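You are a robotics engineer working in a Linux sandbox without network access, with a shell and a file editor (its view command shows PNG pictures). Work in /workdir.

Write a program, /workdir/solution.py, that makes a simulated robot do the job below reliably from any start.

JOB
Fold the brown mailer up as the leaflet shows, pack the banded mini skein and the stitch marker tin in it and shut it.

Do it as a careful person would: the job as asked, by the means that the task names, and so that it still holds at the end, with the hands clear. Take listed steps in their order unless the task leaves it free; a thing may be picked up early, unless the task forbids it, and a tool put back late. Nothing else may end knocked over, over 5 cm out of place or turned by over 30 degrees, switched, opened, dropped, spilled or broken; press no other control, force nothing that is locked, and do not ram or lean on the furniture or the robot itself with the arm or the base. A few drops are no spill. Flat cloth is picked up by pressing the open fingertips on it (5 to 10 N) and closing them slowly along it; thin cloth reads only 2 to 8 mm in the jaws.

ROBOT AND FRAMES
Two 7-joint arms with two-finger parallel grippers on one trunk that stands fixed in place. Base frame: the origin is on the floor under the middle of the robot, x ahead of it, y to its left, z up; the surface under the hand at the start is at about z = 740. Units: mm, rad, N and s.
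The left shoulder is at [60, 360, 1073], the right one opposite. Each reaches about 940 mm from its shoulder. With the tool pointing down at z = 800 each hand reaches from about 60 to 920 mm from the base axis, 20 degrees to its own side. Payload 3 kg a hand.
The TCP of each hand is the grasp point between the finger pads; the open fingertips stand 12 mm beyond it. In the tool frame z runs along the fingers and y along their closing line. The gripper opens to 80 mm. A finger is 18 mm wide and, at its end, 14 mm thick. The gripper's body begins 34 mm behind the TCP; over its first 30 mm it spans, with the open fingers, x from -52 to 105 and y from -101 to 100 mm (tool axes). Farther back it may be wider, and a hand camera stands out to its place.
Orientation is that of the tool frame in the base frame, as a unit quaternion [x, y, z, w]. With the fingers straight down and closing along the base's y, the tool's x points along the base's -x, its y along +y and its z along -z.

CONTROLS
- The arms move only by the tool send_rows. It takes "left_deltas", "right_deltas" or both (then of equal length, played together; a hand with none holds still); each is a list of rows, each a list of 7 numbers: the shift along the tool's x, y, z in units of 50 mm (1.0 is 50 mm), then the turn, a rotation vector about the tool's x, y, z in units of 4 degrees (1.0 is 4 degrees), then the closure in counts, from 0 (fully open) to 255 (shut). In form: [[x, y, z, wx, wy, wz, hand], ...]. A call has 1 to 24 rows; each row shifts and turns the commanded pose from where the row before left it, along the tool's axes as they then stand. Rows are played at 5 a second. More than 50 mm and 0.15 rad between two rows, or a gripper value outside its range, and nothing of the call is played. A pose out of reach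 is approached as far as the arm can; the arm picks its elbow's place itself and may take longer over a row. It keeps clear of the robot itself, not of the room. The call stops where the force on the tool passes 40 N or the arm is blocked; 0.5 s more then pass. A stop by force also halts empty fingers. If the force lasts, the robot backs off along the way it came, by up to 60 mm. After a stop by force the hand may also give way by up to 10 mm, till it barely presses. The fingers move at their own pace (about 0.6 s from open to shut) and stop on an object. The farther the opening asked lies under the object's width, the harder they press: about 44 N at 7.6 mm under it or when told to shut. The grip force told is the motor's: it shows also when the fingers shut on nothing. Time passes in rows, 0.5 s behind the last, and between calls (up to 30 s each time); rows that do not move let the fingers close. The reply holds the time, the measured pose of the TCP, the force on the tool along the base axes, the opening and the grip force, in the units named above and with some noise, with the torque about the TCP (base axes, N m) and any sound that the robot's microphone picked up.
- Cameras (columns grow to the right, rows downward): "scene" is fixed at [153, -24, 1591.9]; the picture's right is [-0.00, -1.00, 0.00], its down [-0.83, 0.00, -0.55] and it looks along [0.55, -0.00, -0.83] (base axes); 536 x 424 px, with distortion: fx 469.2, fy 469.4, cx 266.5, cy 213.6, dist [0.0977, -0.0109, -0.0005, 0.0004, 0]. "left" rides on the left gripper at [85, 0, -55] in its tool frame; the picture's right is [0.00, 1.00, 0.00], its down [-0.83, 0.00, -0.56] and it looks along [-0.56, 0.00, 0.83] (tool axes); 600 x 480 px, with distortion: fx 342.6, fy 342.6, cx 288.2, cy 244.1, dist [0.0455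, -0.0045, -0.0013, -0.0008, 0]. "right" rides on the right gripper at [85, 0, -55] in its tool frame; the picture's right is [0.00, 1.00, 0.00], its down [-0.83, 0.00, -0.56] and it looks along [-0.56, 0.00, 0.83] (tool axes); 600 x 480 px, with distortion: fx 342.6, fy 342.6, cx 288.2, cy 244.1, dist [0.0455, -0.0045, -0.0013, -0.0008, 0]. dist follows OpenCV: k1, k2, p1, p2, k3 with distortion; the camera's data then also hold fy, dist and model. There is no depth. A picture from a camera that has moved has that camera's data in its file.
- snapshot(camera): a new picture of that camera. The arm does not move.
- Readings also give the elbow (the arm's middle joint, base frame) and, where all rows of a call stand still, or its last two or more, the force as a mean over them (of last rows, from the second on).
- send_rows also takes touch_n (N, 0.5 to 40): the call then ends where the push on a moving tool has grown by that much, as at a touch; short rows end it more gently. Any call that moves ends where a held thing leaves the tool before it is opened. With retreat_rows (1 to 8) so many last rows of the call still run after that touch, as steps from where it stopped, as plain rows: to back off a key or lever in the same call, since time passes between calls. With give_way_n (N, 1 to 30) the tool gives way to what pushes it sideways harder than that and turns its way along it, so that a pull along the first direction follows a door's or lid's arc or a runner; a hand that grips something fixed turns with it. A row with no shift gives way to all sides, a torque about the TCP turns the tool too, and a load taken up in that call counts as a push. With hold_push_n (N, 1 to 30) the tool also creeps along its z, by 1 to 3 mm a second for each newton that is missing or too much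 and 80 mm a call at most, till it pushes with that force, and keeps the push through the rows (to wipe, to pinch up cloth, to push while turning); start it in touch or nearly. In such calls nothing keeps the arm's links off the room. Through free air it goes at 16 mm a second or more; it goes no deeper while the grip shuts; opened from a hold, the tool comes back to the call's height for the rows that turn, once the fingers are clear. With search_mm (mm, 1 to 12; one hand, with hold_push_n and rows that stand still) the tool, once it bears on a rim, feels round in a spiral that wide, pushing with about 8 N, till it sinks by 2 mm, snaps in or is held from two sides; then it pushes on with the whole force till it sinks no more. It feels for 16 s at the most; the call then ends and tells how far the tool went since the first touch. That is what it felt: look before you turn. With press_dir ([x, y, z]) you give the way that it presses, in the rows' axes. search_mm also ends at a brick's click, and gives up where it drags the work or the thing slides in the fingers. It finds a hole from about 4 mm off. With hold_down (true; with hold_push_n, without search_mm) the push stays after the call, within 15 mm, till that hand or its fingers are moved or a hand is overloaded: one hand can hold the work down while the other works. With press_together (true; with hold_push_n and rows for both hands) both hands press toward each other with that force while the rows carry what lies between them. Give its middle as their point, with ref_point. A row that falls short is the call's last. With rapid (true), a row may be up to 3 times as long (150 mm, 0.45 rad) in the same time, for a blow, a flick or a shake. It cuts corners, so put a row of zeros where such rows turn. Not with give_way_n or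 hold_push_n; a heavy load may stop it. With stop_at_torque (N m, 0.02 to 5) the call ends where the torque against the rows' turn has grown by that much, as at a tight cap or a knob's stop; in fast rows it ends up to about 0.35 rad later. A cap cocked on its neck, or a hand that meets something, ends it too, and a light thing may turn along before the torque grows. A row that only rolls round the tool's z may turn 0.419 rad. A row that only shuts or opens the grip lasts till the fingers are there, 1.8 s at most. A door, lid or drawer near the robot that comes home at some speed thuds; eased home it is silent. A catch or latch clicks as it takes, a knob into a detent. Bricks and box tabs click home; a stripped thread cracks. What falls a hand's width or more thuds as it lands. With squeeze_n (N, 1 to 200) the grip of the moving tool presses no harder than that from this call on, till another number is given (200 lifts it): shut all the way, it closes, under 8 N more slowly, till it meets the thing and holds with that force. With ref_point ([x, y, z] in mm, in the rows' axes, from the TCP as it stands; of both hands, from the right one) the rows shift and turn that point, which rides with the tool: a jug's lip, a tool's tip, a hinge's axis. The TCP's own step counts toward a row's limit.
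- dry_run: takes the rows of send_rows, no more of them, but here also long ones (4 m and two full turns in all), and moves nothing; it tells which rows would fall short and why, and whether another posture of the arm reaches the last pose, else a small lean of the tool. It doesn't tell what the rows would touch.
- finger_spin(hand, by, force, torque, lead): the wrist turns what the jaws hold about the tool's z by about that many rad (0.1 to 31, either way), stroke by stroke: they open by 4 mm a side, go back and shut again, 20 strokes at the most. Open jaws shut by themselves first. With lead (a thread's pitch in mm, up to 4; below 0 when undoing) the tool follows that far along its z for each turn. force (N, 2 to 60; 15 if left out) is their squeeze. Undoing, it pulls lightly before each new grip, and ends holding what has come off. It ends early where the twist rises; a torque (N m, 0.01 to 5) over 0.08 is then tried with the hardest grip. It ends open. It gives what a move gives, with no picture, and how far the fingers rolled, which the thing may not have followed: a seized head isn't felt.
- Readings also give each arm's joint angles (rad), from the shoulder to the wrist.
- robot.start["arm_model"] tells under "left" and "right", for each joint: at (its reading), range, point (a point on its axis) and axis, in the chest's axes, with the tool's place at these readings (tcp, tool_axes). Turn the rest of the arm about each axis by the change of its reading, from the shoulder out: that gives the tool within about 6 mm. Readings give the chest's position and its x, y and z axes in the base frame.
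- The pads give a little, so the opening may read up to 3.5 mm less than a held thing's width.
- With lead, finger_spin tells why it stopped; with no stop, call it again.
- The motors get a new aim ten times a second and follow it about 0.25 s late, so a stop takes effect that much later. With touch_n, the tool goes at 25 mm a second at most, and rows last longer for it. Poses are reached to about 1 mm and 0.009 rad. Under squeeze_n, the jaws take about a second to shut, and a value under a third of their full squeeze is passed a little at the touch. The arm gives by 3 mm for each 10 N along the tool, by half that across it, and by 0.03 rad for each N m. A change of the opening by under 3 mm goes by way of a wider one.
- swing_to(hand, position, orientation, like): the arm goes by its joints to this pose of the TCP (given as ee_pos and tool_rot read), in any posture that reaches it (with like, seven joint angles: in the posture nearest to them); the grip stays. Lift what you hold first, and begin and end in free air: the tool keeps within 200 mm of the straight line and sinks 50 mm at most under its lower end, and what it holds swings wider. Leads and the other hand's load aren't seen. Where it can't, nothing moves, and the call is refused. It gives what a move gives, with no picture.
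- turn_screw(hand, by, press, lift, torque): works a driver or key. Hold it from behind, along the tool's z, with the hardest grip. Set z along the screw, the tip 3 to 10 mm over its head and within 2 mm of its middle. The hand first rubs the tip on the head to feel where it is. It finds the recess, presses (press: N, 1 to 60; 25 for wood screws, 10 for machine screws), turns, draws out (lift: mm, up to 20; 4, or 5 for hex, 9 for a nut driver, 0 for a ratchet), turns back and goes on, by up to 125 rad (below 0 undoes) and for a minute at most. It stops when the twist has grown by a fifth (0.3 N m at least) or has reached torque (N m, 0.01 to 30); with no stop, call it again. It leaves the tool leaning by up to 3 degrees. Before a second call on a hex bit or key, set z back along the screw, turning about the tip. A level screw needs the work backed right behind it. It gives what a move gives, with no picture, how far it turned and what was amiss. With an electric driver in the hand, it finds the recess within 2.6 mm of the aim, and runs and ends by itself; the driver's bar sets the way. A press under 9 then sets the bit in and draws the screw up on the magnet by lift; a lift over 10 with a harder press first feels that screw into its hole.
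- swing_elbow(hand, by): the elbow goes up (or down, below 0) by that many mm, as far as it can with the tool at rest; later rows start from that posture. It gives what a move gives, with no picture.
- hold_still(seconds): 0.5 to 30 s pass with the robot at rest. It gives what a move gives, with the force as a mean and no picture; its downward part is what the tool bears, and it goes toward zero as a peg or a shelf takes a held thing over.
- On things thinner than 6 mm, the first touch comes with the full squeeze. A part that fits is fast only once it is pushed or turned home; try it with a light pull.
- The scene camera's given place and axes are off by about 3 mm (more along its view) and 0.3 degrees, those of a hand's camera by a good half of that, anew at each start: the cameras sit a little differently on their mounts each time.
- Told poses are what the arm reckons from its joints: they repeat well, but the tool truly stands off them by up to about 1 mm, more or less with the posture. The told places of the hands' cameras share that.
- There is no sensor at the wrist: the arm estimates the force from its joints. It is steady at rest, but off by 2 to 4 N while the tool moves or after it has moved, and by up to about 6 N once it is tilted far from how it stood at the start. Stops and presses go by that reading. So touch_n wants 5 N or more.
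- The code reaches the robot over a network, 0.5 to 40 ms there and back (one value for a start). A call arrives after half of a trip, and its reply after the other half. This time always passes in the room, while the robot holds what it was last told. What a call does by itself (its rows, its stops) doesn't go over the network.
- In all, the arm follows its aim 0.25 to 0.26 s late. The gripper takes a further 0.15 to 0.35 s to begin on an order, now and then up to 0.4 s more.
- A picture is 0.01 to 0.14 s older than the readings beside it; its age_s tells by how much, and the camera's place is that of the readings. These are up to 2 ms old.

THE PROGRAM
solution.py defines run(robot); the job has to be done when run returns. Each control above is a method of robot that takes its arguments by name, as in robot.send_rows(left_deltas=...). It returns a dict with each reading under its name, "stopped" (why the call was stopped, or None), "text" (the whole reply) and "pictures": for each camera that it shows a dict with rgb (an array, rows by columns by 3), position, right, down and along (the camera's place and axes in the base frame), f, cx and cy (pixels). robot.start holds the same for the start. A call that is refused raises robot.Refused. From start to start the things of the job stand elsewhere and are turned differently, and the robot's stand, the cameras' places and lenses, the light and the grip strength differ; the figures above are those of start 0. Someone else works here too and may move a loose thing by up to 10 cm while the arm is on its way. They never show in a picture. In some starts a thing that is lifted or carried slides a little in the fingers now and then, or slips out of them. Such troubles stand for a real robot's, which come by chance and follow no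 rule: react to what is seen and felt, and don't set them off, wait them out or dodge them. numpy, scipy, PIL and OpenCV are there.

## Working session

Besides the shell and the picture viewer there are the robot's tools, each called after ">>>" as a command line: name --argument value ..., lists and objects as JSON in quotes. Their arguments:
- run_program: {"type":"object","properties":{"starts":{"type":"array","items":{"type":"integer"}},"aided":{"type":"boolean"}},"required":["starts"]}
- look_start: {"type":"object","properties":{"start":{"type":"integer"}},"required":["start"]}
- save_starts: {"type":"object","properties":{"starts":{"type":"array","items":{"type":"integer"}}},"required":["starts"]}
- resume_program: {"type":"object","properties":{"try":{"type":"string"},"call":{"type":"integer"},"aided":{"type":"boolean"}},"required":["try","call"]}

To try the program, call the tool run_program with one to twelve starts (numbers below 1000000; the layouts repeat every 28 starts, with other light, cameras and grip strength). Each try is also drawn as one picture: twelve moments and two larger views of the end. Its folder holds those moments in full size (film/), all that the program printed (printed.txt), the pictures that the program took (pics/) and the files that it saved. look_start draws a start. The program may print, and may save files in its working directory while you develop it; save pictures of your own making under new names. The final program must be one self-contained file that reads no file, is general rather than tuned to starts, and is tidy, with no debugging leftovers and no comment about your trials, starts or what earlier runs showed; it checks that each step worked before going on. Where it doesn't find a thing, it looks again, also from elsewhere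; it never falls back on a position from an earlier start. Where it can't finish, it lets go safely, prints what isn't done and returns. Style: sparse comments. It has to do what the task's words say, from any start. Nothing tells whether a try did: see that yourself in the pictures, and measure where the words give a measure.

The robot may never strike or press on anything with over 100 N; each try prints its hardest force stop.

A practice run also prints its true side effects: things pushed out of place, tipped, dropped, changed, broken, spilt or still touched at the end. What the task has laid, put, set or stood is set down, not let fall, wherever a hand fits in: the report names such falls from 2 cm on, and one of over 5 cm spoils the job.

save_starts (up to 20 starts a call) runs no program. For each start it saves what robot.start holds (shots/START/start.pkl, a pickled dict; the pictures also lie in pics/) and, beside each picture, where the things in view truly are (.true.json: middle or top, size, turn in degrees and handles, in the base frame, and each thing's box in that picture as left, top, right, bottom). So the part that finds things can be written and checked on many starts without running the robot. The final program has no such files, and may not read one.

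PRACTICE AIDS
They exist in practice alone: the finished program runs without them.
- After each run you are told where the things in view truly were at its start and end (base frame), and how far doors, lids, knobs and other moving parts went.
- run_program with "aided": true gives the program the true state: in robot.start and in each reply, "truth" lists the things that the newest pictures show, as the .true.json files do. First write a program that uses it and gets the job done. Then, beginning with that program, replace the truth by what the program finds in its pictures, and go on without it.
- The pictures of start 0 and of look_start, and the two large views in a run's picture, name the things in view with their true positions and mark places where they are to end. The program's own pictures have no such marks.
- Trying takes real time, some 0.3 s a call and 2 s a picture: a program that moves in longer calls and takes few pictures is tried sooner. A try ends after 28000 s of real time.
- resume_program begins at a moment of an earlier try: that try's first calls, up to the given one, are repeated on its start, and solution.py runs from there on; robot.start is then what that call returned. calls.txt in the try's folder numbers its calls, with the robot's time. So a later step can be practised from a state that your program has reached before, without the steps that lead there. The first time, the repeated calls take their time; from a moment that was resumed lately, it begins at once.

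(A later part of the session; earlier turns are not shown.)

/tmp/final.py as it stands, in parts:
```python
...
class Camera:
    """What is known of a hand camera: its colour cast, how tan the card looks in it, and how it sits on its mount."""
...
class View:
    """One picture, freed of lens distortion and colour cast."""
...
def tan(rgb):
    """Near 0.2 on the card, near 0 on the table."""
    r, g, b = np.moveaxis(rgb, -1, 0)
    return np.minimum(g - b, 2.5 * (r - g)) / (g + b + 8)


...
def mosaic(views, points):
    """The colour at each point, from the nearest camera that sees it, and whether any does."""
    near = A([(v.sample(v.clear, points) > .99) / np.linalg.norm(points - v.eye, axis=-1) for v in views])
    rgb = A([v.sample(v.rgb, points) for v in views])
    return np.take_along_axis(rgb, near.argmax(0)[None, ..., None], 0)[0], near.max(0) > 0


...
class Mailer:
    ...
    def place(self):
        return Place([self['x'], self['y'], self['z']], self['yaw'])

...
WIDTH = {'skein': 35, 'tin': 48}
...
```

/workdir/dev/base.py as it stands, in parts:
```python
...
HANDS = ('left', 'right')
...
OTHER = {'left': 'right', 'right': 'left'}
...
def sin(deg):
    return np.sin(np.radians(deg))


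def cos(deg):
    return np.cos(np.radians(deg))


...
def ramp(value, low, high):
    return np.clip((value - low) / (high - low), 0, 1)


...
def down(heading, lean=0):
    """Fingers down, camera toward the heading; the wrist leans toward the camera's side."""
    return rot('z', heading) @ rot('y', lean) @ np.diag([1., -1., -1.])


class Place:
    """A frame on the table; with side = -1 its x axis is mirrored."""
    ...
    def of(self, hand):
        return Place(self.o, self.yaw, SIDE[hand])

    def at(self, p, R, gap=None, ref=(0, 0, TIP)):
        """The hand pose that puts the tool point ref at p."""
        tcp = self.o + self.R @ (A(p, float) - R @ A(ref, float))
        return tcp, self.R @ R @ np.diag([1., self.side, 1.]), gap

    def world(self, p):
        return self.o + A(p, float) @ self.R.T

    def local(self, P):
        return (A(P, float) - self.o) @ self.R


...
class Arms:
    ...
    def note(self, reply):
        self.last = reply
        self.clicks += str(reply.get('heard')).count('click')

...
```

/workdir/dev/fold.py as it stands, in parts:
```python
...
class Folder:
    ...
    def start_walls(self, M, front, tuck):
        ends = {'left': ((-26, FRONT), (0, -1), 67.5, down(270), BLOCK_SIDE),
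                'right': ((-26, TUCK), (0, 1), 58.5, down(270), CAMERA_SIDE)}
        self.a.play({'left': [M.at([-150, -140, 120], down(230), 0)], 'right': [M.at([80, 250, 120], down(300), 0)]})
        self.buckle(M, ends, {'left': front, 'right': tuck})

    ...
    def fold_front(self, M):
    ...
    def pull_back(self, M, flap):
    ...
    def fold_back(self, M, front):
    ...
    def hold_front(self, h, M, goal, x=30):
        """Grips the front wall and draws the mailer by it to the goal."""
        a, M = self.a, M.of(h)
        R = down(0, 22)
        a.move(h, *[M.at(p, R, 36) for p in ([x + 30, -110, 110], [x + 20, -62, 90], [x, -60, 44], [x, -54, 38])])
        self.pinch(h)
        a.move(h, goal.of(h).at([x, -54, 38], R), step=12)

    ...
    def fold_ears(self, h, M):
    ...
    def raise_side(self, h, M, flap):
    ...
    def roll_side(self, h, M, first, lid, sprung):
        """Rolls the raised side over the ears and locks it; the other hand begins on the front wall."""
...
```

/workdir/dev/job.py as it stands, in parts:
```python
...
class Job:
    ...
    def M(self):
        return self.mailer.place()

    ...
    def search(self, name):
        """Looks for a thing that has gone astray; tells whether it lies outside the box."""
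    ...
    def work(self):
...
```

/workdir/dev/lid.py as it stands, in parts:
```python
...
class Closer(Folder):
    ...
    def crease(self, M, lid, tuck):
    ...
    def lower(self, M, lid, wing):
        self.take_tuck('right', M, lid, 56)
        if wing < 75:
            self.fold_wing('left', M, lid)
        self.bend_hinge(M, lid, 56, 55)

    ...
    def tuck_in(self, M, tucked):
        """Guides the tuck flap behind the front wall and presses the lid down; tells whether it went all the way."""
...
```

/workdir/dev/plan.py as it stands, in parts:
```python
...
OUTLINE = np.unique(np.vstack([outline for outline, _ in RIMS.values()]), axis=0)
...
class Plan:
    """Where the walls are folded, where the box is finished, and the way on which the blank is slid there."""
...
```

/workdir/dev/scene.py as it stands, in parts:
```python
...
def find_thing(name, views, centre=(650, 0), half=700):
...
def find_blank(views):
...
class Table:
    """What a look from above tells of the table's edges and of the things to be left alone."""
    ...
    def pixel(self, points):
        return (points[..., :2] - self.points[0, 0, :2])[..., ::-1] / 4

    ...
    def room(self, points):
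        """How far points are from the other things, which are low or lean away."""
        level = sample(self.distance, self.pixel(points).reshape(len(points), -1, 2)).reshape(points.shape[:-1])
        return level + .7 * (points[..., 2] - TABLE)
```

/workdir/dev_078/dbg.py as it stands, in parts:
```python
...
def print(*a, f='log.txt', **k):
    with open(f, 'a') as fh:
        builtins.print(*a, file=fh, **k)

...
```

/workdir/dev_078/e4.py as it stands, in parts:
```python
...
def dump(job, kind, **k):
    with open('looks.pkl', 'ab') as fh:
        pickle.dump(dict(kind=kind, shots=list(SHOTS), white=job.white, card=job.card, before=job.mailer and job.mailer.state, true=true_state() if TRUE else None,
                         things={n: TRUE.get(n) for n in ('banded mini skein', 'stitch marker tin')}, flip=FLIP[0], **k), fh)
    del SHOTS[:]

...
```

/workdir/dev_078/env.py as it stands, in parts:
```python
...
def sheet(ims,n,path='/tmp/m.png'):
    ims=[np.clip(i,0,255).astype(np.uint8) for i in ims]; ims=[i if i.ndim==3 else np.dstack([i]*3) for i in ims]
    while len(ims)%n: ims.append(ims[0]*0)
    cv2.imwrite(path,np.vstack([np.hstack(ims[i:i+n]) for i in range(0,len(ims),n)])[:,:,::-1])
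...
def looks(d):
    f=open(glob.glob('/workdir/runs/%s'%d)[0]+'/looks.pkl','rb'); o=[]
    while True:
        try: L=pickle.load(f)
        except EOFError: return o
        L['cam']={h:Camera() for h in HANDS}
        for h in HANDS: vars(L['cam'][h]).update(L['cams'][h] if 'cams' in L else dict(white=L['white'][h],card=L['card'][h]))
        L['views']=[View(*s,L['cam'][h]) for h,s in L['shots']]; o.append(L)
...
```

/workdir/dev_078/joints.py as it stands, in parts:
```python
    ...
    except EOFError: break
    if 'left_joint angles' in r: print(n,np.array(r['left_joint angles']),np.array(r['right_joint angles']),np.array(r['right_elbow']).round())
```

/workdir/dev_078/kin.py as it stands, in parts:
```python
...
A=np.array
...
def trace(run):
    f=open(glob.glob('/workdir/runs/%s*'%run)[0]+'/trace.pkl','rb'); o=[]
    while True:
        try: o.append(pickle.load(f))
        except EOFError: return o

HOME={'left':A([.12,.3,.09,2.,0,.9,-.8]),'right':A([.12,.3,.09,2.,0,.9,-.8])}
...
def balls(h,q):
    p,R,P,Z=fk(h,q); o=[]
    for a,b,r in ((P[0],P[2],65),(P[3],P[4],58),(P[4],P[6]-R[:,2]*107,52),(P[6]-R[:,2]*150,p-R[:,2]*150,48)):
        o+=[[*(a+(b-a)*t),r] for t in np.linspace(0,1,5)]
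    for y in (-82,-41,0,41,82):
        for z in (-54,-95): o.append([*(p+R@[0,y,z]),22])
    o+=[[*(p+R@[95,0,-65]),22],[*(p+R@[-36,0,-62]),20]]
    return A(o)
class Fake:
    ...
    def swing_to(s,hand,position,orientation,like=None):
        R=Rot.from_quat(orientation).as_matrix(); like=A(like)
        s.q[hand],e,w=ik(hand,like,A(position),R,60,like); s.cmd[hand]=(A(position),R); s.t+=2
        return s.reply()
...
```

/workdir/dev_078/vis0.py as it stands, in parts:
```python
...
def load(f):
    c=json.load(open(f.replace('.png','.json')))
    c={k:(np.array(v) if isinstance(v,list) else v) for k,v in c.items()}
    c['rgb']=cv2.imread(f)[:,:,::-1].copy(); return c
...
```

View /workdir/runs/079_start769362/film.png

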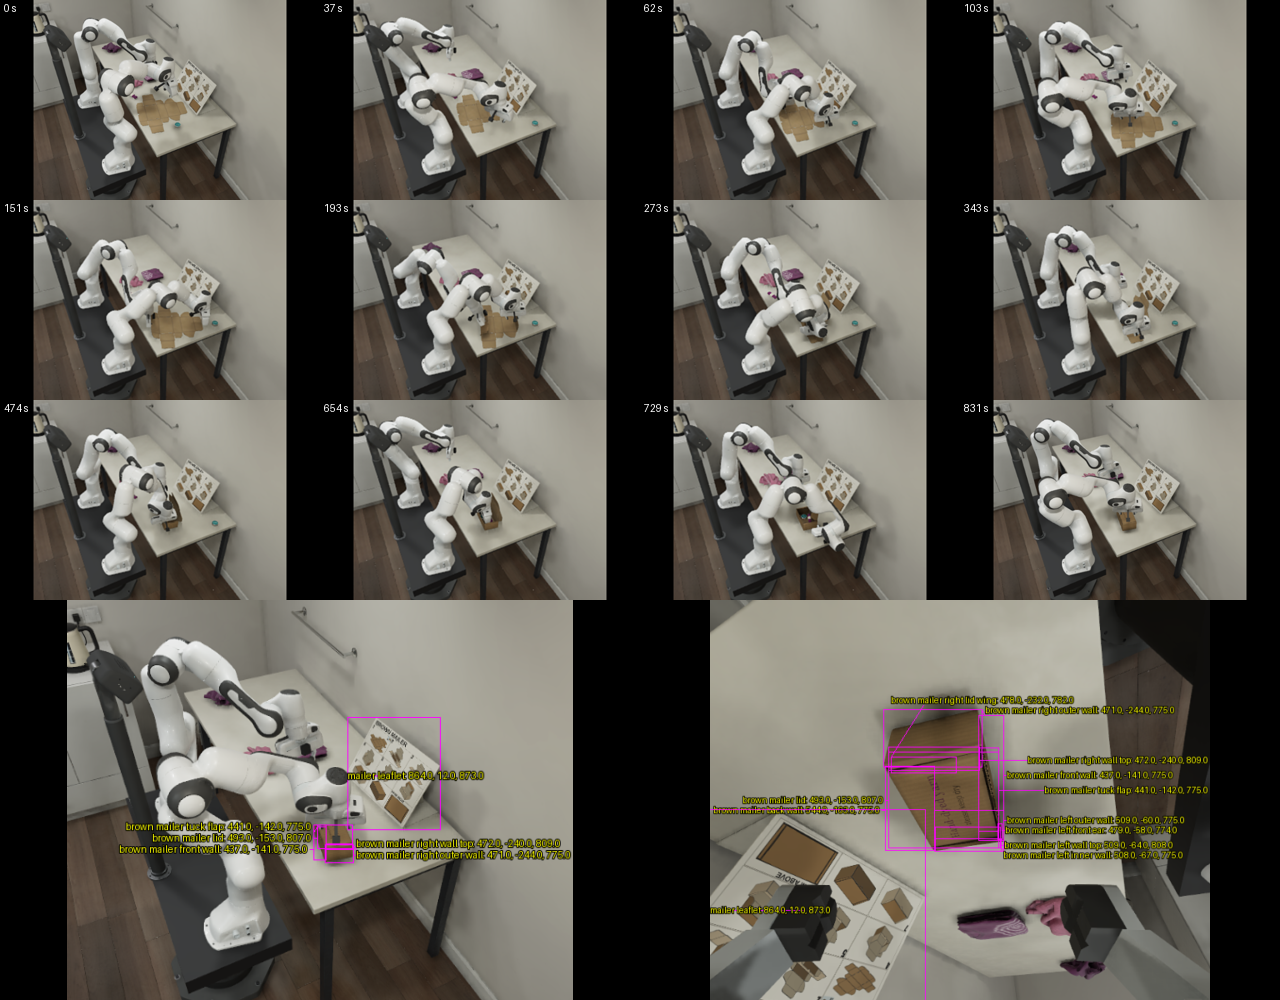

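```bash
cd /workdir; python3 - <<'E'
import json,glob
seen={}
for s in range(28):
    for f in glob.glob('shots/%d/pics/*.true.json'%s):
        d=json.load(open(f))
        L=d if isinstance(d,list) else d.get('things',d)
        for t in L:
            if 'leaflet' in t['name']: seen[s]={k:v for k,v in t.items() if k not in('box','name')}
for s in range(28): print(s,seen.get(s))
E
cat dev/env.py dev/kin.py dev/tab.py; cat dev/k2.py
```

```text
0 {'centre': [915.0, -227.0, 873.0], 'size': [420.0, 193.0, 265.0], 'yaw': -135.0, 'tilt': 0, 'foot_top_z': [740.0, 1005.0]}
1 None
2 None
3 None
4 None
5 {'centre': [862.0, -367.0, 873.0], 'size': [420.0, 193.0, 265.0], 'yaw': -135.0, 'tilt': 0, 'foot_top_z': [740.0, 1005.0]}
6 None
7 None
8 None
9 None
10 {'centre': [792.0, 218.0, 873.0], 'size': [420.0, 193.0, 265.0], 'yaw': -91.0, 'tilt': 0, 'foot_top_z': [740.0, 1005.0]}
11 None
12 None
13 {'centre': [875.0, -252.0, 873.0], 'size': [420.0, 193.0, 265.0], 'yaw': -137.0, 'tilt': 0, 'foot_top_z': [740.0, 1005.0]}
14 None
15 None
16 {'centre': [938.0, -260.0, 873.0], 'size': [420.0, 193.0, 265.0], 'yaw': -134.0, 'tilt': 0, 'foot_top_z': [740.0, 1005.0]}
17 None
18 None
19 None
20 {'centre': [944.0, -252.0, 873.0], 'size': [420.0, 193.0, 265.0], 'yaw': -138.0, 'tilt': 0, 'foot_top_z': [740.0, 1005.0]}
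21 None
22 None
23 None
24 None
25 {'centre': [913.0, -213.0, 873.0], 'size': [420.0, 193.0, 265.0], 'yaw': -131.0, 'tilt': 0, 'foot_top_z': [740.0, 1005.0]}
26 None
27 None
import sys,pickle,glob,time; sys.path.insert(0,'/workdir/dev')
import os
for f in ('base','view','model','fold','lid','scene','plan','pack'):
    if os.path.exists('/workdir/dev/%s.py'%f): exec(open('/workdir/dev/%s.py'%f).read())
np.set_printoptions(precision=1,suppress=True,linewidth=200)
from lay import layout
def survey(d):
    pics=pickle.load(open(d+'/survey.pkl','rb'))
    for i,(h,r) in enumerate(pics):
        if 'left_ee_pos' in r: continue
        for k,y in zip(HANDS,(380,-130)):
            p,R,_=Place([0,0,740],0).at([640 if i<2 else 400,y,380],down(180,-18))
            r.update({k+'_ee_pos':p,k+'_tool_rot':Rot.from_matrix(R).as_quat(),k+'_width':80,k+'_elbow':[150,-360*SIDE[k],1390]})
    white={h:colour_cast([r['pictures'][h]['rgb'] for k,r in pics if k==h]) for h in HANDS}
    return [View(r['pictures'][h],r,white[h]) for h,r in pics]
def sheet(ims,n,path='/tmp/m.png'):
    ims=[np.clip(i,0,255).astype(np.uint8) for i in ims]; ims=[i if i.ndim==3 else np.dstack([i]*3) for i in ims]
    while len(ims)%n: ims.append(ims[0]*0)
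    cv2.imwrite(path,np.vstack([np.hstack(ims[i:i+n]) for i in range(0,len(ims),n)])[:,:,::-1])
def flipviews(V):
    for v in V: v.eye=v.eye*[1,-1,1]; v.P=v.P*[1,-1,1]
def draw_plan(T,P,th,label):
    im=T.rgb.copy(); im[np.abs(T.distance)<5]=(255,0,0); im[(P.free>0)&(P.free<5)]=(255,255,0)
    for W,c in ((P.flat,(0,0,255)),):
        m=Mailer(x=W.o[0],y=W.o[1],z=TABLE,yaw=W.yaw).mask(T.pixel,im.shape); cv2.drawContours(im,cv2.findContours(m,0,1)[0],-1,c,1)
    cv2.polylines(im,[np.int32(T.pixel(P.work.world(RIMS['base'][0])))],True,(0,255,0),1)
    for n,X in th.items():
        for p in T.pixel(X.world(BODY[n])): cv2.circle(im,tuple(map(int,p)),WIDTH[n]//8,(0,255,255),2)
    im=im[::-1,::-1][80:-75,20:-45].copy()
    cv2.putText(im,label,(5,20),0,.7,(255,255,0),2); return im
def looks(d):
    f=open(glob.glob('/workdir/runs/%s'%d)[0]+'/looks.pkl','rb'); o=[]
    while True:
        try: L=pickle.load(f)
        except EOFError: return o
        L['cam']={h:Camera() for h in HANDS}
        for h in HANDS: vars(L['cam'][h]).update(L['cams'][h] if 'cams' in L else dict(white=L['white'][h],card=L['card'][h]))
        L['views']=[View(*s,L['cam'][h]) for h,s in L['shots']]; o.append(L)
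def overlay(v,m,c=(0,255,0),im=None):
    im=v.rgb.copy() if im is None else im
    cv2.drawContours(im,cv2.findContours(m.mask(v.pixel,im.shape),cv2.RETR_LIST,1)[0],-1,c,1); return im
def trace(d):
    f=open(glob.glob('/workdir/runs/%s'%d)[0]+'/trace.pkl','rb'); o={}
    while True:
        try: n,name,r=pickle.load(f)
        except EOFError: return o
        o[n]=r
import pickle, glob, numpy as np
from scipy.spatial.transform import Rotation as Rot
A=np.array
S=pickle.load(open('/workdir/shots/0/start.pkl','rb'))
MODEL={h:{k:A(v,float) for k,v in m.items()} for h,m in S['arm_model'].items()}
CH=A([0,0,1073.])
def rod(a,t):
    K=A([[0,-a[2],a[1]],[a[2],0,-a[0]],[-a[1],a[0],0]])
    return np.eye(3)+np.sin(t)*K+(1-np.cos(t))*K@K
def fk(h,q):
    m=MODEL[h]; R=np.eye(3); t=np.zeros(3); P=[];Z=[]
    for i in range(7):
        p=m['point'][i]; a=m['axis'][i]/np.linalg.norm(m['axis'][i])
        P.append(R@p+t+CH); Z.append(R@a)
        Ri=rod(a,q[i]-m['at'][i]); t=t+R@(p-Ri@p); R=R@Ri
    return R@m['tcp']+t+CH, R@m['tool_axes'].T, A(P), A(Z)
def jac(h,q):
    p,R,P,Z=fk(h,q)
    return p,R,np.vstack([np.cross(Z,p-P).T/1000,Z.T])
def trace(run):
    f=open(glob.glob('/workdir/runs/%s*'%run)[0]+'/trace.pkl','rb'); o=[]
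    while True:
        try: o.append(pickle.load(f))
        except EOFError: return o

HOME={'left':A([.12,.3,.09,2.,0,.9,-.8]),'right':A([.12,.3,.09,2.,0,.9,-.8])}
def ik(h,q,p,R,n=12,like=None):
    lo,hi=MODEL[h]['range'].T; q=q.copy()
    for i in range(n):
        p0,R0,J=jac(h,q)
        e=np.r_[(p-p0)/1000,Rot.from_matrix(R@R0.T).as_rotvec()]
        if like is None and np.abs(e).max()<2e-4: break
        free=np.ones(7,bool)
        for _ in range(3):
            Jf=J*free
            Ji=Jf.T@np.linalg.inv(Jf@Jf.T+1e-5*np.eye(6))
            d=Ji@e
            if like is not None and i<n-8: d+=(np.eye(7)-Ji@Jf)@((like-q)*free)*.3
            d*=min(1,.3/max(np.abs(d).max(),1e-9))
            bad=((q+d>hi)|(q+d<lo))&free
            if not bad.any(): break
            free&=~bad
        q=np.clip(q+d,lo,hi)
    p0,R0,_,_=fk(h,q)
    return q,np.linalg.norm(p-p0),np.linalg.norm(Rot.from_matrix(R@R0.T).as_rotvec())
def balls(h,q):
    p,R,P,Z=fk(h,q); o=[]
    for a,b,r in ((P[0],P[2],65),(P[3],P[4],58),(P[4],P[6]-R[:,2]*107,52),(P[6]-R[:,2]*150,p-R[:,2]*150,48)):
        o+=[[*(a+(b-a)*t),r] for t in np.linspace(0,1,5)]
    for y in (-82,-41,0,41,82):
        for z in (-54,-95): o.append([*(p+R@[0,y,z]),22])
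    o+=[[*(p+R@[95,0,-65]),22],[*(p+R@[-36,0,-62]),20]]
    return A(o)
class Fake:
    Refused=RuntimeError
    def __init__(s):
        s.q={h:A(S[h+'_joint angles']) for h in MODEL}; s.cmd={h:fk(h,s.q[h])[:2] for h in MODEL}; s.t=0; s.log=[]
        s.start=s.reply()
    def reply(s,**k):
        r=dict(stopped=None,text='',time=s.t,heard='click',**k)
        for h in MODEL:
            p,R=s.cmd[h]
            r.update({h+'_ee_pos':p,h+'_tool_rot':Rot.from_matrix(R).as_quat(),h+'_width':3.,h+'_wrist_force':[0,0,0],h+'_joint angles':s.q[h]})
        return r
    def hold_still(s,seconds): s.t+=seconds; return s.reply()
    def swing_to(s,hand,position,orientation,like=None):
        R=Rot.from_quat(orientation).as_matrix(); like=A(like)
        s.q[hand],e,w=ik(hand,like,A(position),R,60,like); s.cmd[hand]=(A(position),R); s.t+=2
        return s.reply()
    def send_rows(s,**k):
        hs=[h for h in MODEL if h+'_deltas' in k]
        for rows in zip(*[k[h+'_deltas'] for h in hs]):
            rec={}
            for h,row in zip(hs,rows):
                p,R=s.cmd[h]; q0=s.q[h]
                for f in (.5,1):
                    p1=p+R@A(row[:3])*50*f; R1=R@Rot.from_rotvec(np.radians(A(row[3:6])*4*f)).as_matrix()
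                    s.q[h],e,w=ik(h,s.q[h],p1,R1)
                s.cmd[h]=(p1,R1); rec[h]=(s.q[h].copy(),e,w,np.abs(s.q[h]-q0).max())
            a,b=(balls(h,s.q[h]) for h in MODEL)
            rec['d']=(np.linalg.norm(a[:,None,:3]-b[None,:,:3],axis=2)-a[:,None,3]-b[None,:,3]).min()
            rec['balls']=np.vstack([a,b])
            s.log.append(rec); s.t+=.2
        s.t+=.55
        r=s.reply()
        if 'touch_n' in k: r['stopped']='as much as was asked'
        return r
    def report(s,name):
        o='%-12s %3ds d=%3d'%(name,s.t,min([r['d'] for r in s.log] or [999]))
        for h in MODEL:
            L=[r[h] for r in s.log if h in r]
            if L:
                Q=A([l[0] for l in L])
                o+=' |%s '%h[0]+' '.join('q%d %.1f..%.1f'%(i+1,Q[:,i].min(),Q[:,i].max()) for i in (2,3,4,5,6))+' v%.2f'%max(l[3] for l in L)
                e,w=max(l[1] for l in L),max(l[2] for l in L)
                if e>1 or w>.01: o+=' SHORT %.0f %.2f'%(e,w)
        log,s.log=s.log,[]
        print(o); return log
import pickle,sys,numpy as np,glob
c=lambda d:np.cos(np.radians(d)); s=lambda d:np.sin(np.radians(d))
for run in sys.argv[1:]:
    fh=open(glob.glob('runs/%s_*/trace.pkl'%run)[0],'rb'); prev={}
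    while True:
        try: n,name,r=pickle.load(fh)
        except EOFError: break
        T={t['name']:t for t in r.get('truth',[])}
        for h in('left','right'):
            try: o,t,i=[T['brown mailer %s %s'%(h,k)]['now'] for k in ('outer wall','wall top','inner wall')]
            except KeyError: continue
            if o+t+i>266 and prev.get(h)!=(o,t,i):
                prev[h]=(o,t,i)
                print(run,n,h[0],o,t,i,'tab x %.2f z %.2f'%(93.3+67*c(o)+6.8*c(o+t)+68*c(o+t+i),1.5+67*s(o)+6.8*s(o+t)+68*s(o+t+i)),'w',r[h+'_width'],'Fz',r[h+'_wrist_force'][2],r.get('heard',''))
import os; os.environ['OMP_NUM_THREADS']='1'; os.environ['OPENBLAS_NUM_THREADS']='1'
import sys; sys.path.insert(0,'/workdir/dev')
from kin import *
for f in ('base','fold','lid'): exec(open('/workdir/dev/%s.py'%f).read())
def test(p,phase):
    x,y,yaw=p
    r=Fake(); a=Arms(r); f=Folder(a); c=Closer(a); M=Place([x,y,740],yaw); out={}
    az=np.interp(x,[380,500],[25,-20])
    def home():
        for h in HANDS:
            p,R,_=M.of(h).at([200*cos(az),200*sin(az),270],down(az,15)); a.aim[h]=(p,R); a.note(r.swing_to(h,p,Rot.from_matrix(R).as_quat(),HOME[h]))
        r.log=[]
    def rep(name):
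        for h in HANDS:
            L=[q[h] for q in r.log if h in q]
            if L:
                Q=A([l[0] for l in L]); out[name,h]=(Q.min(0),Q.max(0),max(l[1] for l in L),max(l[2] for l in L),max(l[3] for l in L),min(q['d'] for q in r.log))
        r.log=[]
    if phase=='A':
        home(); f.start_walls(M); rep('start_walls')
        f.fold_front(M); rep('front')
        f.pull_back(M); rep('pull_back')
        f.fold_back(M); rep('back')
        return out
    for h in HANDS:
        home(); f.hold_front(h,M); f.fold_ears(OTHER[h],M); f.drop_front(h,M); rep('ears'+OTHER[h][0])
    home(); f.start_sides(M); rep('start_sides')
    for h in HANDS:
        home(); f.hold_front(h,M,45); f.raise_side(OTHER[h],M); rep('raise'+OTHER[h][0]); f.roll_side(OTHER[h],M,h=='left'); rep('roll'+OTHER[h][0])
    home(); c.crease(lambda:M,-15,15); rep('crease')
    home(); c.tuck_in(M); rep('tuck_in')
    return out
if __name__=='__main__':
    ph=sys.argv[1]
    G=[(x,y,yaw) for yaw in (-100,-90,-110,-80,-120,-70) for x in range(340,561,40) for y in range(-300,101,50)] if ph=='A' else [(x,y,yaw) for yaw in (-95,-85,-105) for x in range(450,571,30) for y in range(-250,51,50)]
    R={}
    for p in G:
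        R[p]=test(p,ph); pickle.dump(R,open('/workdir/dev/feas%s.pkl'%ph,'wb'))
```

```bash
cd /workdir; cat > dev/leaf.py <<'E'
import pickle,glob,re,json
L={}
for d in sorted(glob.glob('/workdir/runs/*/trace.pkl'),reverse=True):
    s=int(re.search(r'start(\d+)',d)[1])%28
    if s in L: continue
    f=open(d,'rb')
    while True:
        try: n,name,r=pickle.load(f)
        except Exception: break
        for t in r.get('truth',[]):
            if 'leaflet' in t['name']: L[s]=(t['centre'],t['yaw'])
        if s in L: break
for f in glob.glob('/workdir/shots/*/pics/*.true.json'):
    s=int(f.split('/')[3])%28
    d=json.load(open(f))
    for t in d if isinstance(d,list) else d.get('things',d):
        if 'leaflet' in t['name']: L.setdefault(s,(t['centre'],t['yaw']))
pickle.dump(L,open('/workdir/dev/leaf.pkl','wb'))
for s in range(28): print(s,L.get(s))
E
python3 dev/leaf.py; cat dev/pk7.py; cat dev/lay.py; ls -d runs/*/looks.pkl | sed 's/runs.//;s/.looks.pkl//' | tr '\n' ' '
```

```text
0 ([915.0, -226.0, 873.0], -135.0)
1 ([937.0, -197.0, 873.0], -134.0)
2 ([888.0, -236.0, 873.0], -132.0)
3 ([954.0, -128.0, 873.0], -93.0)
4 ([842.0, 40.0, 873.0], -90.0)
5 ([862.0, -367.0, 873.0], -135.0)
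6 ([843.0, 5.0, 873.0], -90.0)
7 ([897.0, -402.0, 873.0], -135.0)
8 ([849.0, 300.0, 873.0], -94.0)
9 ([861.0, -66.0, 873.0], -105.0)
10 ([792.0, 218.0, 873.0], -91.0)
11 ([848.0, -350.0, 873.0], -133.0)
12 ([857.0, 49.0, 873.0], -90.0)
13 ([875.0, -252.0, 873.0], -137.0)
14 ([1008.0, 53.0, 873.0], -90.0)
15 ([901.0, -295.0, 873.0], -131.0)
16 ([938.0, -260.0, 873.0], -134.0)
17 ([925.0, -330.0, 873.0], -128.0)
18 ([852.0, 14.0, 873.0], -88.0)
19 ([982.0, -230.0, 873.0], -137.0)
20 ([944.0, -252.0, 873.0], -138.0)
21 ([855.0, 256.0, 873.0], -93.0)
22 ([904.0, -83.0, 873.0], -92.0)
23 ([912.0, -8.0, 873.0], -91.0)
24 ([902.0, -354.0, 873.0], -133.0)
25 ([913.0, -213.0, 873.0], -131.0)
26 ([864.0, -16.0, 873.0], -91.0)
27 ([899.0, -317.0, 873.0], -135.0)
from env import *
seen=set(); ims=[]
for d in sorted(glob.glob('/workdir/runs/0[5-7]*'))[::-1]:
    st=int(d.split('start')[1])%28
    if st in seen or st%2!=int(sys.argv[1]) or not os.path.exists(d+'/state0.pkl') or 'CAL' not in open(d+'/log.txt').read(): continue
    c='/tmp/plan%d.pkl'%st
    if not os.path.exists(c):
        s=pickle.load(open(d+'/state0.pkl','rb')); f=open(d+'/looks.pkl','rb'); L=pickle.load(f); cam={h:Camera() for h in HANDS}
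        for h in HANDS: vars(cam[h]).update(L['cams'][h])
        sh=L['shots']; sh=sh[len(sh)//2:] if s['mirror']<0 else sh
        V=[View(*x,cam[h]) for h,x in sh]; m=find_blank(V); th={n:find_thing(n,V) for n in WIDTH}
        if not all(th.values()): print(st,'missing'); continue
        pickle.dump((Plan(Table(V,m,th),m.place(),(1,)),th),open(c,'wb'))
    p,th=pickle.load(open(c,'rb')); M=p.work
    seen.add(st); s='%d'%st
    for n in list(th):
        C=Chooser(p,th,[],None); c,h,g=C.picks(n,th[n],True)[0]; s+=' | %s %s %s %.0f'%(n,M.local(th[n].o)[:2].round(),h[0],c)
        if C.badly_placed(n):
            t=time.time(); c=C.picks(n,th[n])[0][0]; h,g,P=C.parking(n); s+=' -> %s %.0f to %s %.0f / %.0f clr %.0f (%.0fs)'%(h[0],c,M.local(P.o)[:2].round(),C.awkward(n,h,P.at(*g)),C.picks(n,P,True)[0][0],C.clearance(n,[P]).min(),time.time()-t); th[n]=P
    print(s.replace('. ',' ').replace('.]',']'))
import json,glob,numpy as np
def layout(s):
    T={}
    for f in glob.glob(f'/workdir/shots/{s}/pics/*.true.json'):
        for t in json.load(open(f))['things']: T[t['name']]=t
    return T
056_start0 056_start10 056_start14 056_start7 057_start0 057_start10 057_start14 057_start7 058_start0 058_start10 058_start14 058_start3 058_start7 058_start9 059_start10 059_start14 059_start3 059_start9 060_start1 060_start2 060_start4 060_start5 060_start6 060_start8 061_start11 061_start12 061_start4 061_start5 062_start13 062_start15 062_start16 062_start17 062_start18 062_start19 062_start20 062_start21 063_start18 064_start18 065_start14 065_start21 065_start22 065_start23 065_start24 065_start25 065_start26 065_start27 066_start25 067_start25 069_start14 070_start14 071_start0 071_start1 071_start2 071_start24 071_start25 071_start6 071_start7 071_start8 072_start7 073_start7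 074_start110967 074_start126056 074_start236851 074_start525035 074_start60678 074_start703580 074_start738883 074_start780319 075_start236851 076_start110967 077_start110967 078_start126056 078_start236851 078_start334073 078_start54698 078_start781797 078_start794722 078_start80672 078_start86850 079_start157928 079_start233621 079_start285532 079_start617272 079_start678058 079_start745035 079_start769362 079_start786197 
```

```bash
cd /workdir/dev; cat > sv.py <<'E'
from env import *
LEAF=pickle.load(open('/workdir/dev/leaf.pkl','rb'))
def survey_of(d):
    d=glob.glob('/workdir/runs/'+d)[0] if d[0]!='/' else d
    st=int(d.split('start')[1])%28
    s=pickle.load(open(d+'/state0.pkl','rb')); f=open(d+'/looks.pkl','rb'); L=pickle.load(f); cam={h:Camera() for h in HANDS}
    for h in HANDS: vars(cam[h]).update(L['cams'][h])
    sh=L['shots']; sh=sh[len(sh)//2:] if s['mirror']<0 else sh
    V=[View(*x,cam[h]) for h,x in sh]; m=find_blank(V); th={n:find_thing(n,V) for n in WIDTH}
    c,yaw=LEAF[st]; k=s['mirror']
    return V,m,th,Place([c[0],c[1]*k,740],yaw if k>0 else 180-yaw),k
def all_surveys():
    if os.path.exists('/tmp/surveys.pkl'): return pickle.load(open('/tmp/surveys.pkl','rb'))
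    o={}
    for d in sorted(glob.glob('/workdir/runs/0[5-9]*'))[::-1]:
        st=int(d.split('start')[1])%28
        if st in o or not os.path.exists(d+'/state0.pkl') or 'CAL' not in open(d+'/log.txt').read(): continue
        S=survey_of(d)
        if S[1] and all(S[2].values()): o[st]=S
    pickle.dump(o,open('/tmp/surveys.pkl','wb')); return o
if __name__=='__main__':
    S=all_surveys(); print(sorted(S)); ims=[]
    for st in sorted(S):
        V,m,th,Lf,k=S[st]; T=Table(V,m,th)
        foot=Lf.world([(x,-96.5,0) for x in (-210,-100,0,100,210)]); top=Lf.world([(x,-96.5+.73*z,z) for x in (-210,210) for z in (60,150)])
        print(st,k,T.room(foot).round(),T.room(top).round())
        if st in (6,10,5,21,9,13):
            im=mosaic(V,T.points)[0].copy(); im[np.abs(T.distance)<5]=(255,0,0)
            cv2.polylines(im,[np.int32(T.pixel(foot))],False,(0,255,0),1); ims.append(im[::-1,::-1][:-75,20:-20])
    sheet(ims,3)
E
python3 sv.py
```

```text
[0, 1, 2, 3, 4, 5, 6, 7, 8, 9, 10, 11, 12, 13, 14, 15, 16, 17, 18, 19, 20, 21, 22, 23, 24, 25, 26, 27]
0 1 [ 13.  -8. -10. -13.   8.] [ 14.  29.  34. 100.]
1 1 [ 12.  -7.  -8. -10.  12.] [ 11.  29.  39. 111.]
2 1 [ 10. -10. -13. -15.   6.] [12. 32. 31. 92.]
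3 1 [ 22.   2.  -8. -10.   6.] [27. 70. 27. 76.]
4 -1 [  5. -12.  -8.  -3.  38.] [ 36. 111.  64. 138.]
5 1 [ 36.  -1. -10. -13.   5.] [36. 62. 23. 85.]
6 1 [ 36.  -8. -12. -12.   4.] [ 65. 146.  35. 103.]
7 1 [46. 11. -3. -6.  6.] [50. 94. 22. 97.]
8 -1 [ -8. -12.  -7.   3.  31.] [ 9. 67. 39. 82.]
9 1 [ 55. -11. -14. -16.   4.] [ 86. 146.  33. 109.]
10 -1 [ 16. -12. -10.  -7.  23.] [ 56. 131.  40.  89.]
11 1 [ 20.  -5.  -8. -12.   8.] [24. 56. 25. 83.]
12 1 [ 34.  -6. -10. -10.   8.] [ 61. 134.  40. 117.]
13 1 [ 10. -10. -12. -14.   6.] [10. 31. 30. 91.]
14 1 [43.  6.  1. -6. 11.] [ 62. 129.  40. 110.]
15 1 [ 17.  -6. -10. -13.   8.] [20. 46. 30. 87.]
16 1 [ 15.  -6.  -8. -10.  11.] [16. 40. 35. 97.]
17 1 [ 20.  -9. -10. -13.   6.] [23. 58. 24. 79.]
18 1 [35. -6. -6. -9.  8.] [ 64. 147.  36. 100.]
19 1 [ 11. -10. -13. -17.   7.] [ 12.  39.  40. 124.]
20 1 [  9. -12. -15. -16.  11.] [  8.  31.  43. 117.]
21 -1 [ 14. -12.  -9.  -6.  22.] [ 53. 119.  34.  75.]
22 1 [ 34.  -6. -10. -10.   6.] [ 62. 107.  29.  86.]
23 1 [ 41.  -2. -10. -12.   5.] [ 69. 150.  31.  99.]
24 1 [ 38.   2.  -7. -10.   6.] [37. 62. 23. 81.]
25 1 [ 12. -10. -14. -18.   8.] [12. 30. 36. 97.]
26 1 [ 38.  -2. -10. -16.   5.] [ 65. 147.  31.  99.]
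27 1 [ 16.  -7. -10. -10.   8.] [17. 45. 28. 86.]
```

View /tmp/m.png

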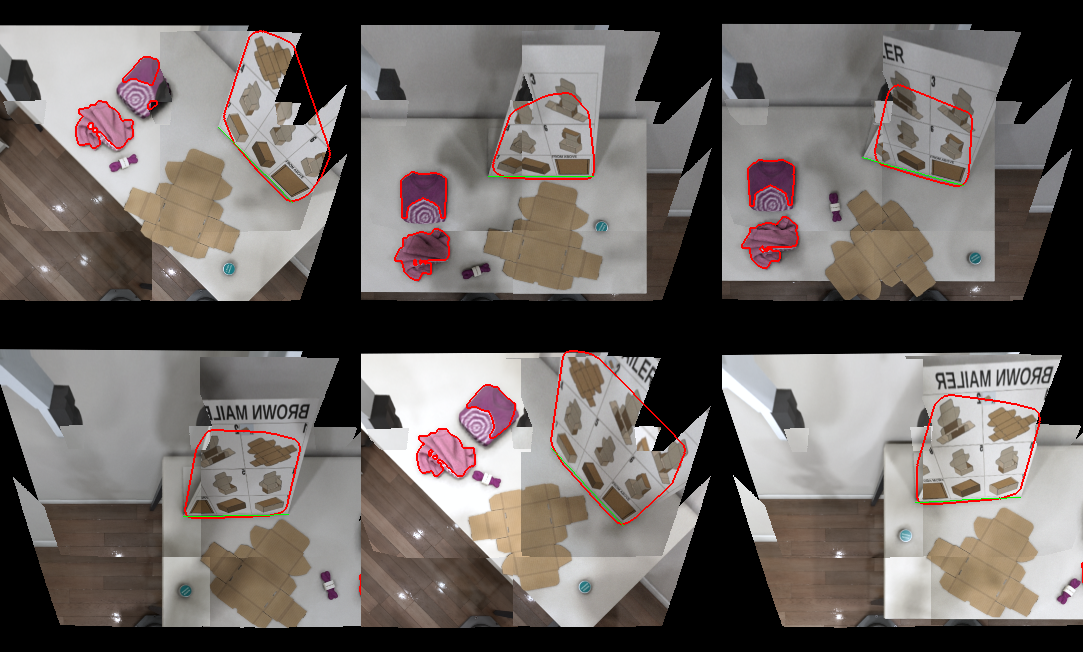

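```bash
cd /workdir/dev; cat > clr.py <<'E'
import os; os.environ['OMP_NUM_THREADS']='1'; os.environ['OPENBLAS_NUM_THREADS']='1'
from sv import *
import kin
def board(Lf,P):
    q=Lf.local(P)-[0,-96.5,0]; u=A([0,193,265.])/328
    near=np.clip(q@u,0,328)[:,None]*u+np.clip(q[:,:1],-210,210)*[1,0,0]
    return np.linalg.norm(q-near,axis=1)
def gap(Lf,B):
    d=board(Lf,B[:,:3])-B[:,3]; return d.min(),d.argmin()
def sweeps(flat,M):
    r=kin.Fake(); a=Arms(r); c=Closer(a); out={}
    def home(M):
        az=np.interp(M.o[0],[380,500],[25,-20])
        for h in HANDS:
            p,R,_=M.of(h).at([200*cos(az),200*sin(az),270],down(az,15)); a.aim[h]=(p,R); a.note(r.swing_to(h,p,Rot.from_matrix(R).as_quat(),kin.HOME[h]))
        r.log=[]
    def rep(name): out[name]=np.vstack([q['balls'] for q in r.log]); r.log=[]
    if flat:
        home(flat); c.start_walls(flat,0,0); rep('start')
        home(flat); c.fold_front(flat); c.pull_back(flat,flat); rep('pull')
        c.fold_back(flat,156); rep('back')
    if M:
        home(M); c.crease(M,-10,15); home(M); c.lower(M,-10,0); rep('crease')
        home(M); c.tuck_in(M,False); rep('tuck')
        for h in HANDS:
            home(M); c.hold_front(h,M,M); c.fold_ears(OTHER[h],M); rep('ears'+h[0])
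        home(M); c.hold_front('left',M,M,45); c.raise_side('right',M,M); c.roll_side('right',M,True,-8,False); rep('side')
    return out
if __name__=='__main__':
    if sys.argv[1]=='x':
        print(gap(Place([792,218,740],-91),kin.balls('left',A([-0.03, 0.998, 0.286, 1.187, 0.15, 2.042, -1.161]))))
        print(gap(Place([843,5,740],-90),kin.balls('right',A(trace('079_start769362')[81]['right_joint angles']))))
    else:
      S=all_surveys()
      for st in map(int,sys.argv[1:]):
        V,m,th,Lf,k=S[st]; p=Plan(Table(V,m,th),m.place(),(1,))
        print(st,'flat',p.flat.o[:2],p.flat.yaw,'work',p.work.o[:2],' '.join('%s %.0f(%d)'%(n,gap(Lf,B)[0],gap(Lf,B)[1]%32) for n,B in sweeps(p.flat,p.work).items() if gap(Lf,B)[0]<50),'blank %.0f'%min(board(Lf,W.world(OUTLINE)).min() for W in p.way),flush=True)
E
python3 clr.py x; time (python3 clr.py $(seq 0 2 27) > /tmp/c0 & python3 clr.py $(seq 1 2 27) > /tmp/c1; wait); sort -n /tmp/c0 /tmp/c1
```

```text
(np.float64(6.481540493593634), np.int64(15))
(np.float64(-18.522970003661186), np.int64(28))
0 flat [460. -90.] -100 work [ 500. -110.] start 48(20) back 46(30) blank 6
1 flat [450. -70.] -100 work [500. -50.]  blank 48
2 flat [ 450. -110.] -95 work [ 500. -150.] start 45(20) back 34(30) blank 15
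3 flat [ 480. -150.] -100 work [ 500. -150.] back 29(30) blank 28
4 flat [ 410. -130.] -105 work [ 500. -110.] start 23(31) pull 29(20) back 2(30) tuck 33(15) blank 17
5 flat [ 480. -150.] -100 work [ 500. -150.] back 40(30) blank 59
6 flat [ 470. -190.] -115 work [ 500. -150.] start -7(28) back 7(20) tuck 35(15) blank 22
7 flat [ 480. -170.] -100 work [ 500. -150.]  blank 15
8 flat [ 400. -250.] -115 work [ 500. -170.] start 40(28) back 36(30) tuck 35(15) blank 37
9 flat [410. -30.] -95 work [ 500. -110.] start 37(31) pull 38(20) back 16(30) tuck 24(15) blank 53
10 flat [ 350. -210.] -110 work [ 500. -170.] start 34(28) pull 45(20) back 18(30) crease 17(28) tuck -7(15) earsr 44(20) blank 23
11 flat [ 470. -130.] -100 work [ 500. -150.] back 45(30) blank 58
12 flat [410. -70.] -105 work [500. -70.] start 35(31) pull 41(20) back 14(30) tuck 45(15) blank 20
13 flat [ 440. -110.] -95 work [ 500. -150.] start 48(20) back 23(30) blank 34
14 flat [ 530. -170.] -115 work [ 520. -110.]  blank 44
15 flat [ 470. -130.] -100 work [ 500. -150.]  blank 43
16 flat [ 470. -130.] -100 work [ 500. -150.]  blank 31
17 flat [ 480. -170.] -100 work [ 500. -150.]  blank 26
18 flat [ 410. -150.] -100 work [ 500. -150.] start 33(31) pull 38(20) back 12(30) tuck 49(15) blank 61
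19 flat [ 470. -150.] -100 work [ 500. -150.] start 44(20) blank 31
20 flat [ 470. -130.] -100 work [ 500. -150.] start 46(20) back 41(30) blank 40
21 flat [ 400. -230.] -110 work [ 500. -170.] start 44(28) back 31(30) tuck 43(15) blank 43
22 flat [450. -90.] -100 work [ 500. -110.] start 36(31) pull 41(20) back 14(30) blank 40
23 flat [ 460. -130.] -105 work [ 500. -110.] start 36(31) pull 42(20) back 16(30) blank 20
24 flat [ 480. -170.] -100 work [ 500. -150.]  blank 52
25 flat [450. -70.] -100 work [500. -50.]  blank 15
26 flat [ 410. -130.] -105 work [ 500. -150.] start 38(31) pull 44(20) back 17(30) tuck 48(15) blank 37
27 flat [ 480. -150.] -100 work [ 500. -150.] start 45(20) back 37(30) blank 23
real	2m1.681s
user	3m46.890s
sys	0m3.462s
```

```bash
cd /workdir/dev; cat > lf2.py <<'E'
from sv import *
S=all_surveys(); ims=[]
u,v=np.meshgrid(np.arange(-260,260,1.5),np.arange(340,-40,-1.5))
for st in (0,3,6,7,10,14):
    V,m,th,Lf,k=S[st]
    P=Lf.world(np.stack([u*k,-96.5+v*193/328,v*265/328],-1)); rgb,seen=mosaic(V,P)
    ims.append(rgb*seen[...,None])
ims+= [255*ramp(tan(i),.03,.1) for i in ims[:3]]
sheet(ims,3)
E
python3 lf2.py
```

```text
(no output)
```

View /tmp/m.png

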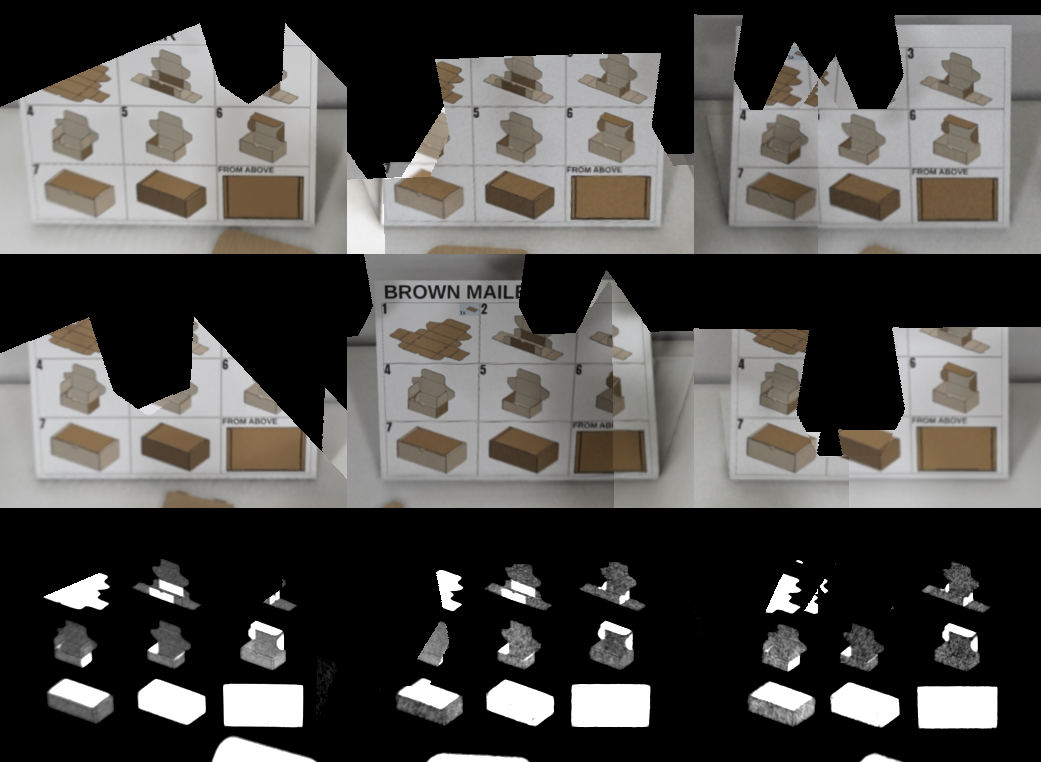

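```bash
cd /workdir/dev; cat > lf2.py <<'E'
from sv import *
S=all_surveys(); ims=[]
u,v=np.meshgrid(np.arange(-240,240,1.5),np.arange(315,-30,-1.5))
for st in (6,10):
  for lean in (20,25,30):
    V,m,th,Lf,k=S[st]
    P=Lf.world(np.stack([u*k,-96.5+v*sin(lean),v*cos(lean)],-1)); rgb,seen=mosaic(V,P)
    im=rgb*seen[...,None]; im[(np.abs(np.abs(u)-210)<.8)|(np.abs(v)<.8)|(np.abs(v-265/cos(lean))<.8)]=(0,255,0); ims.append(im)
sheet(ims,3)
E
python3 lf2.py
```

```text
(no output)
```

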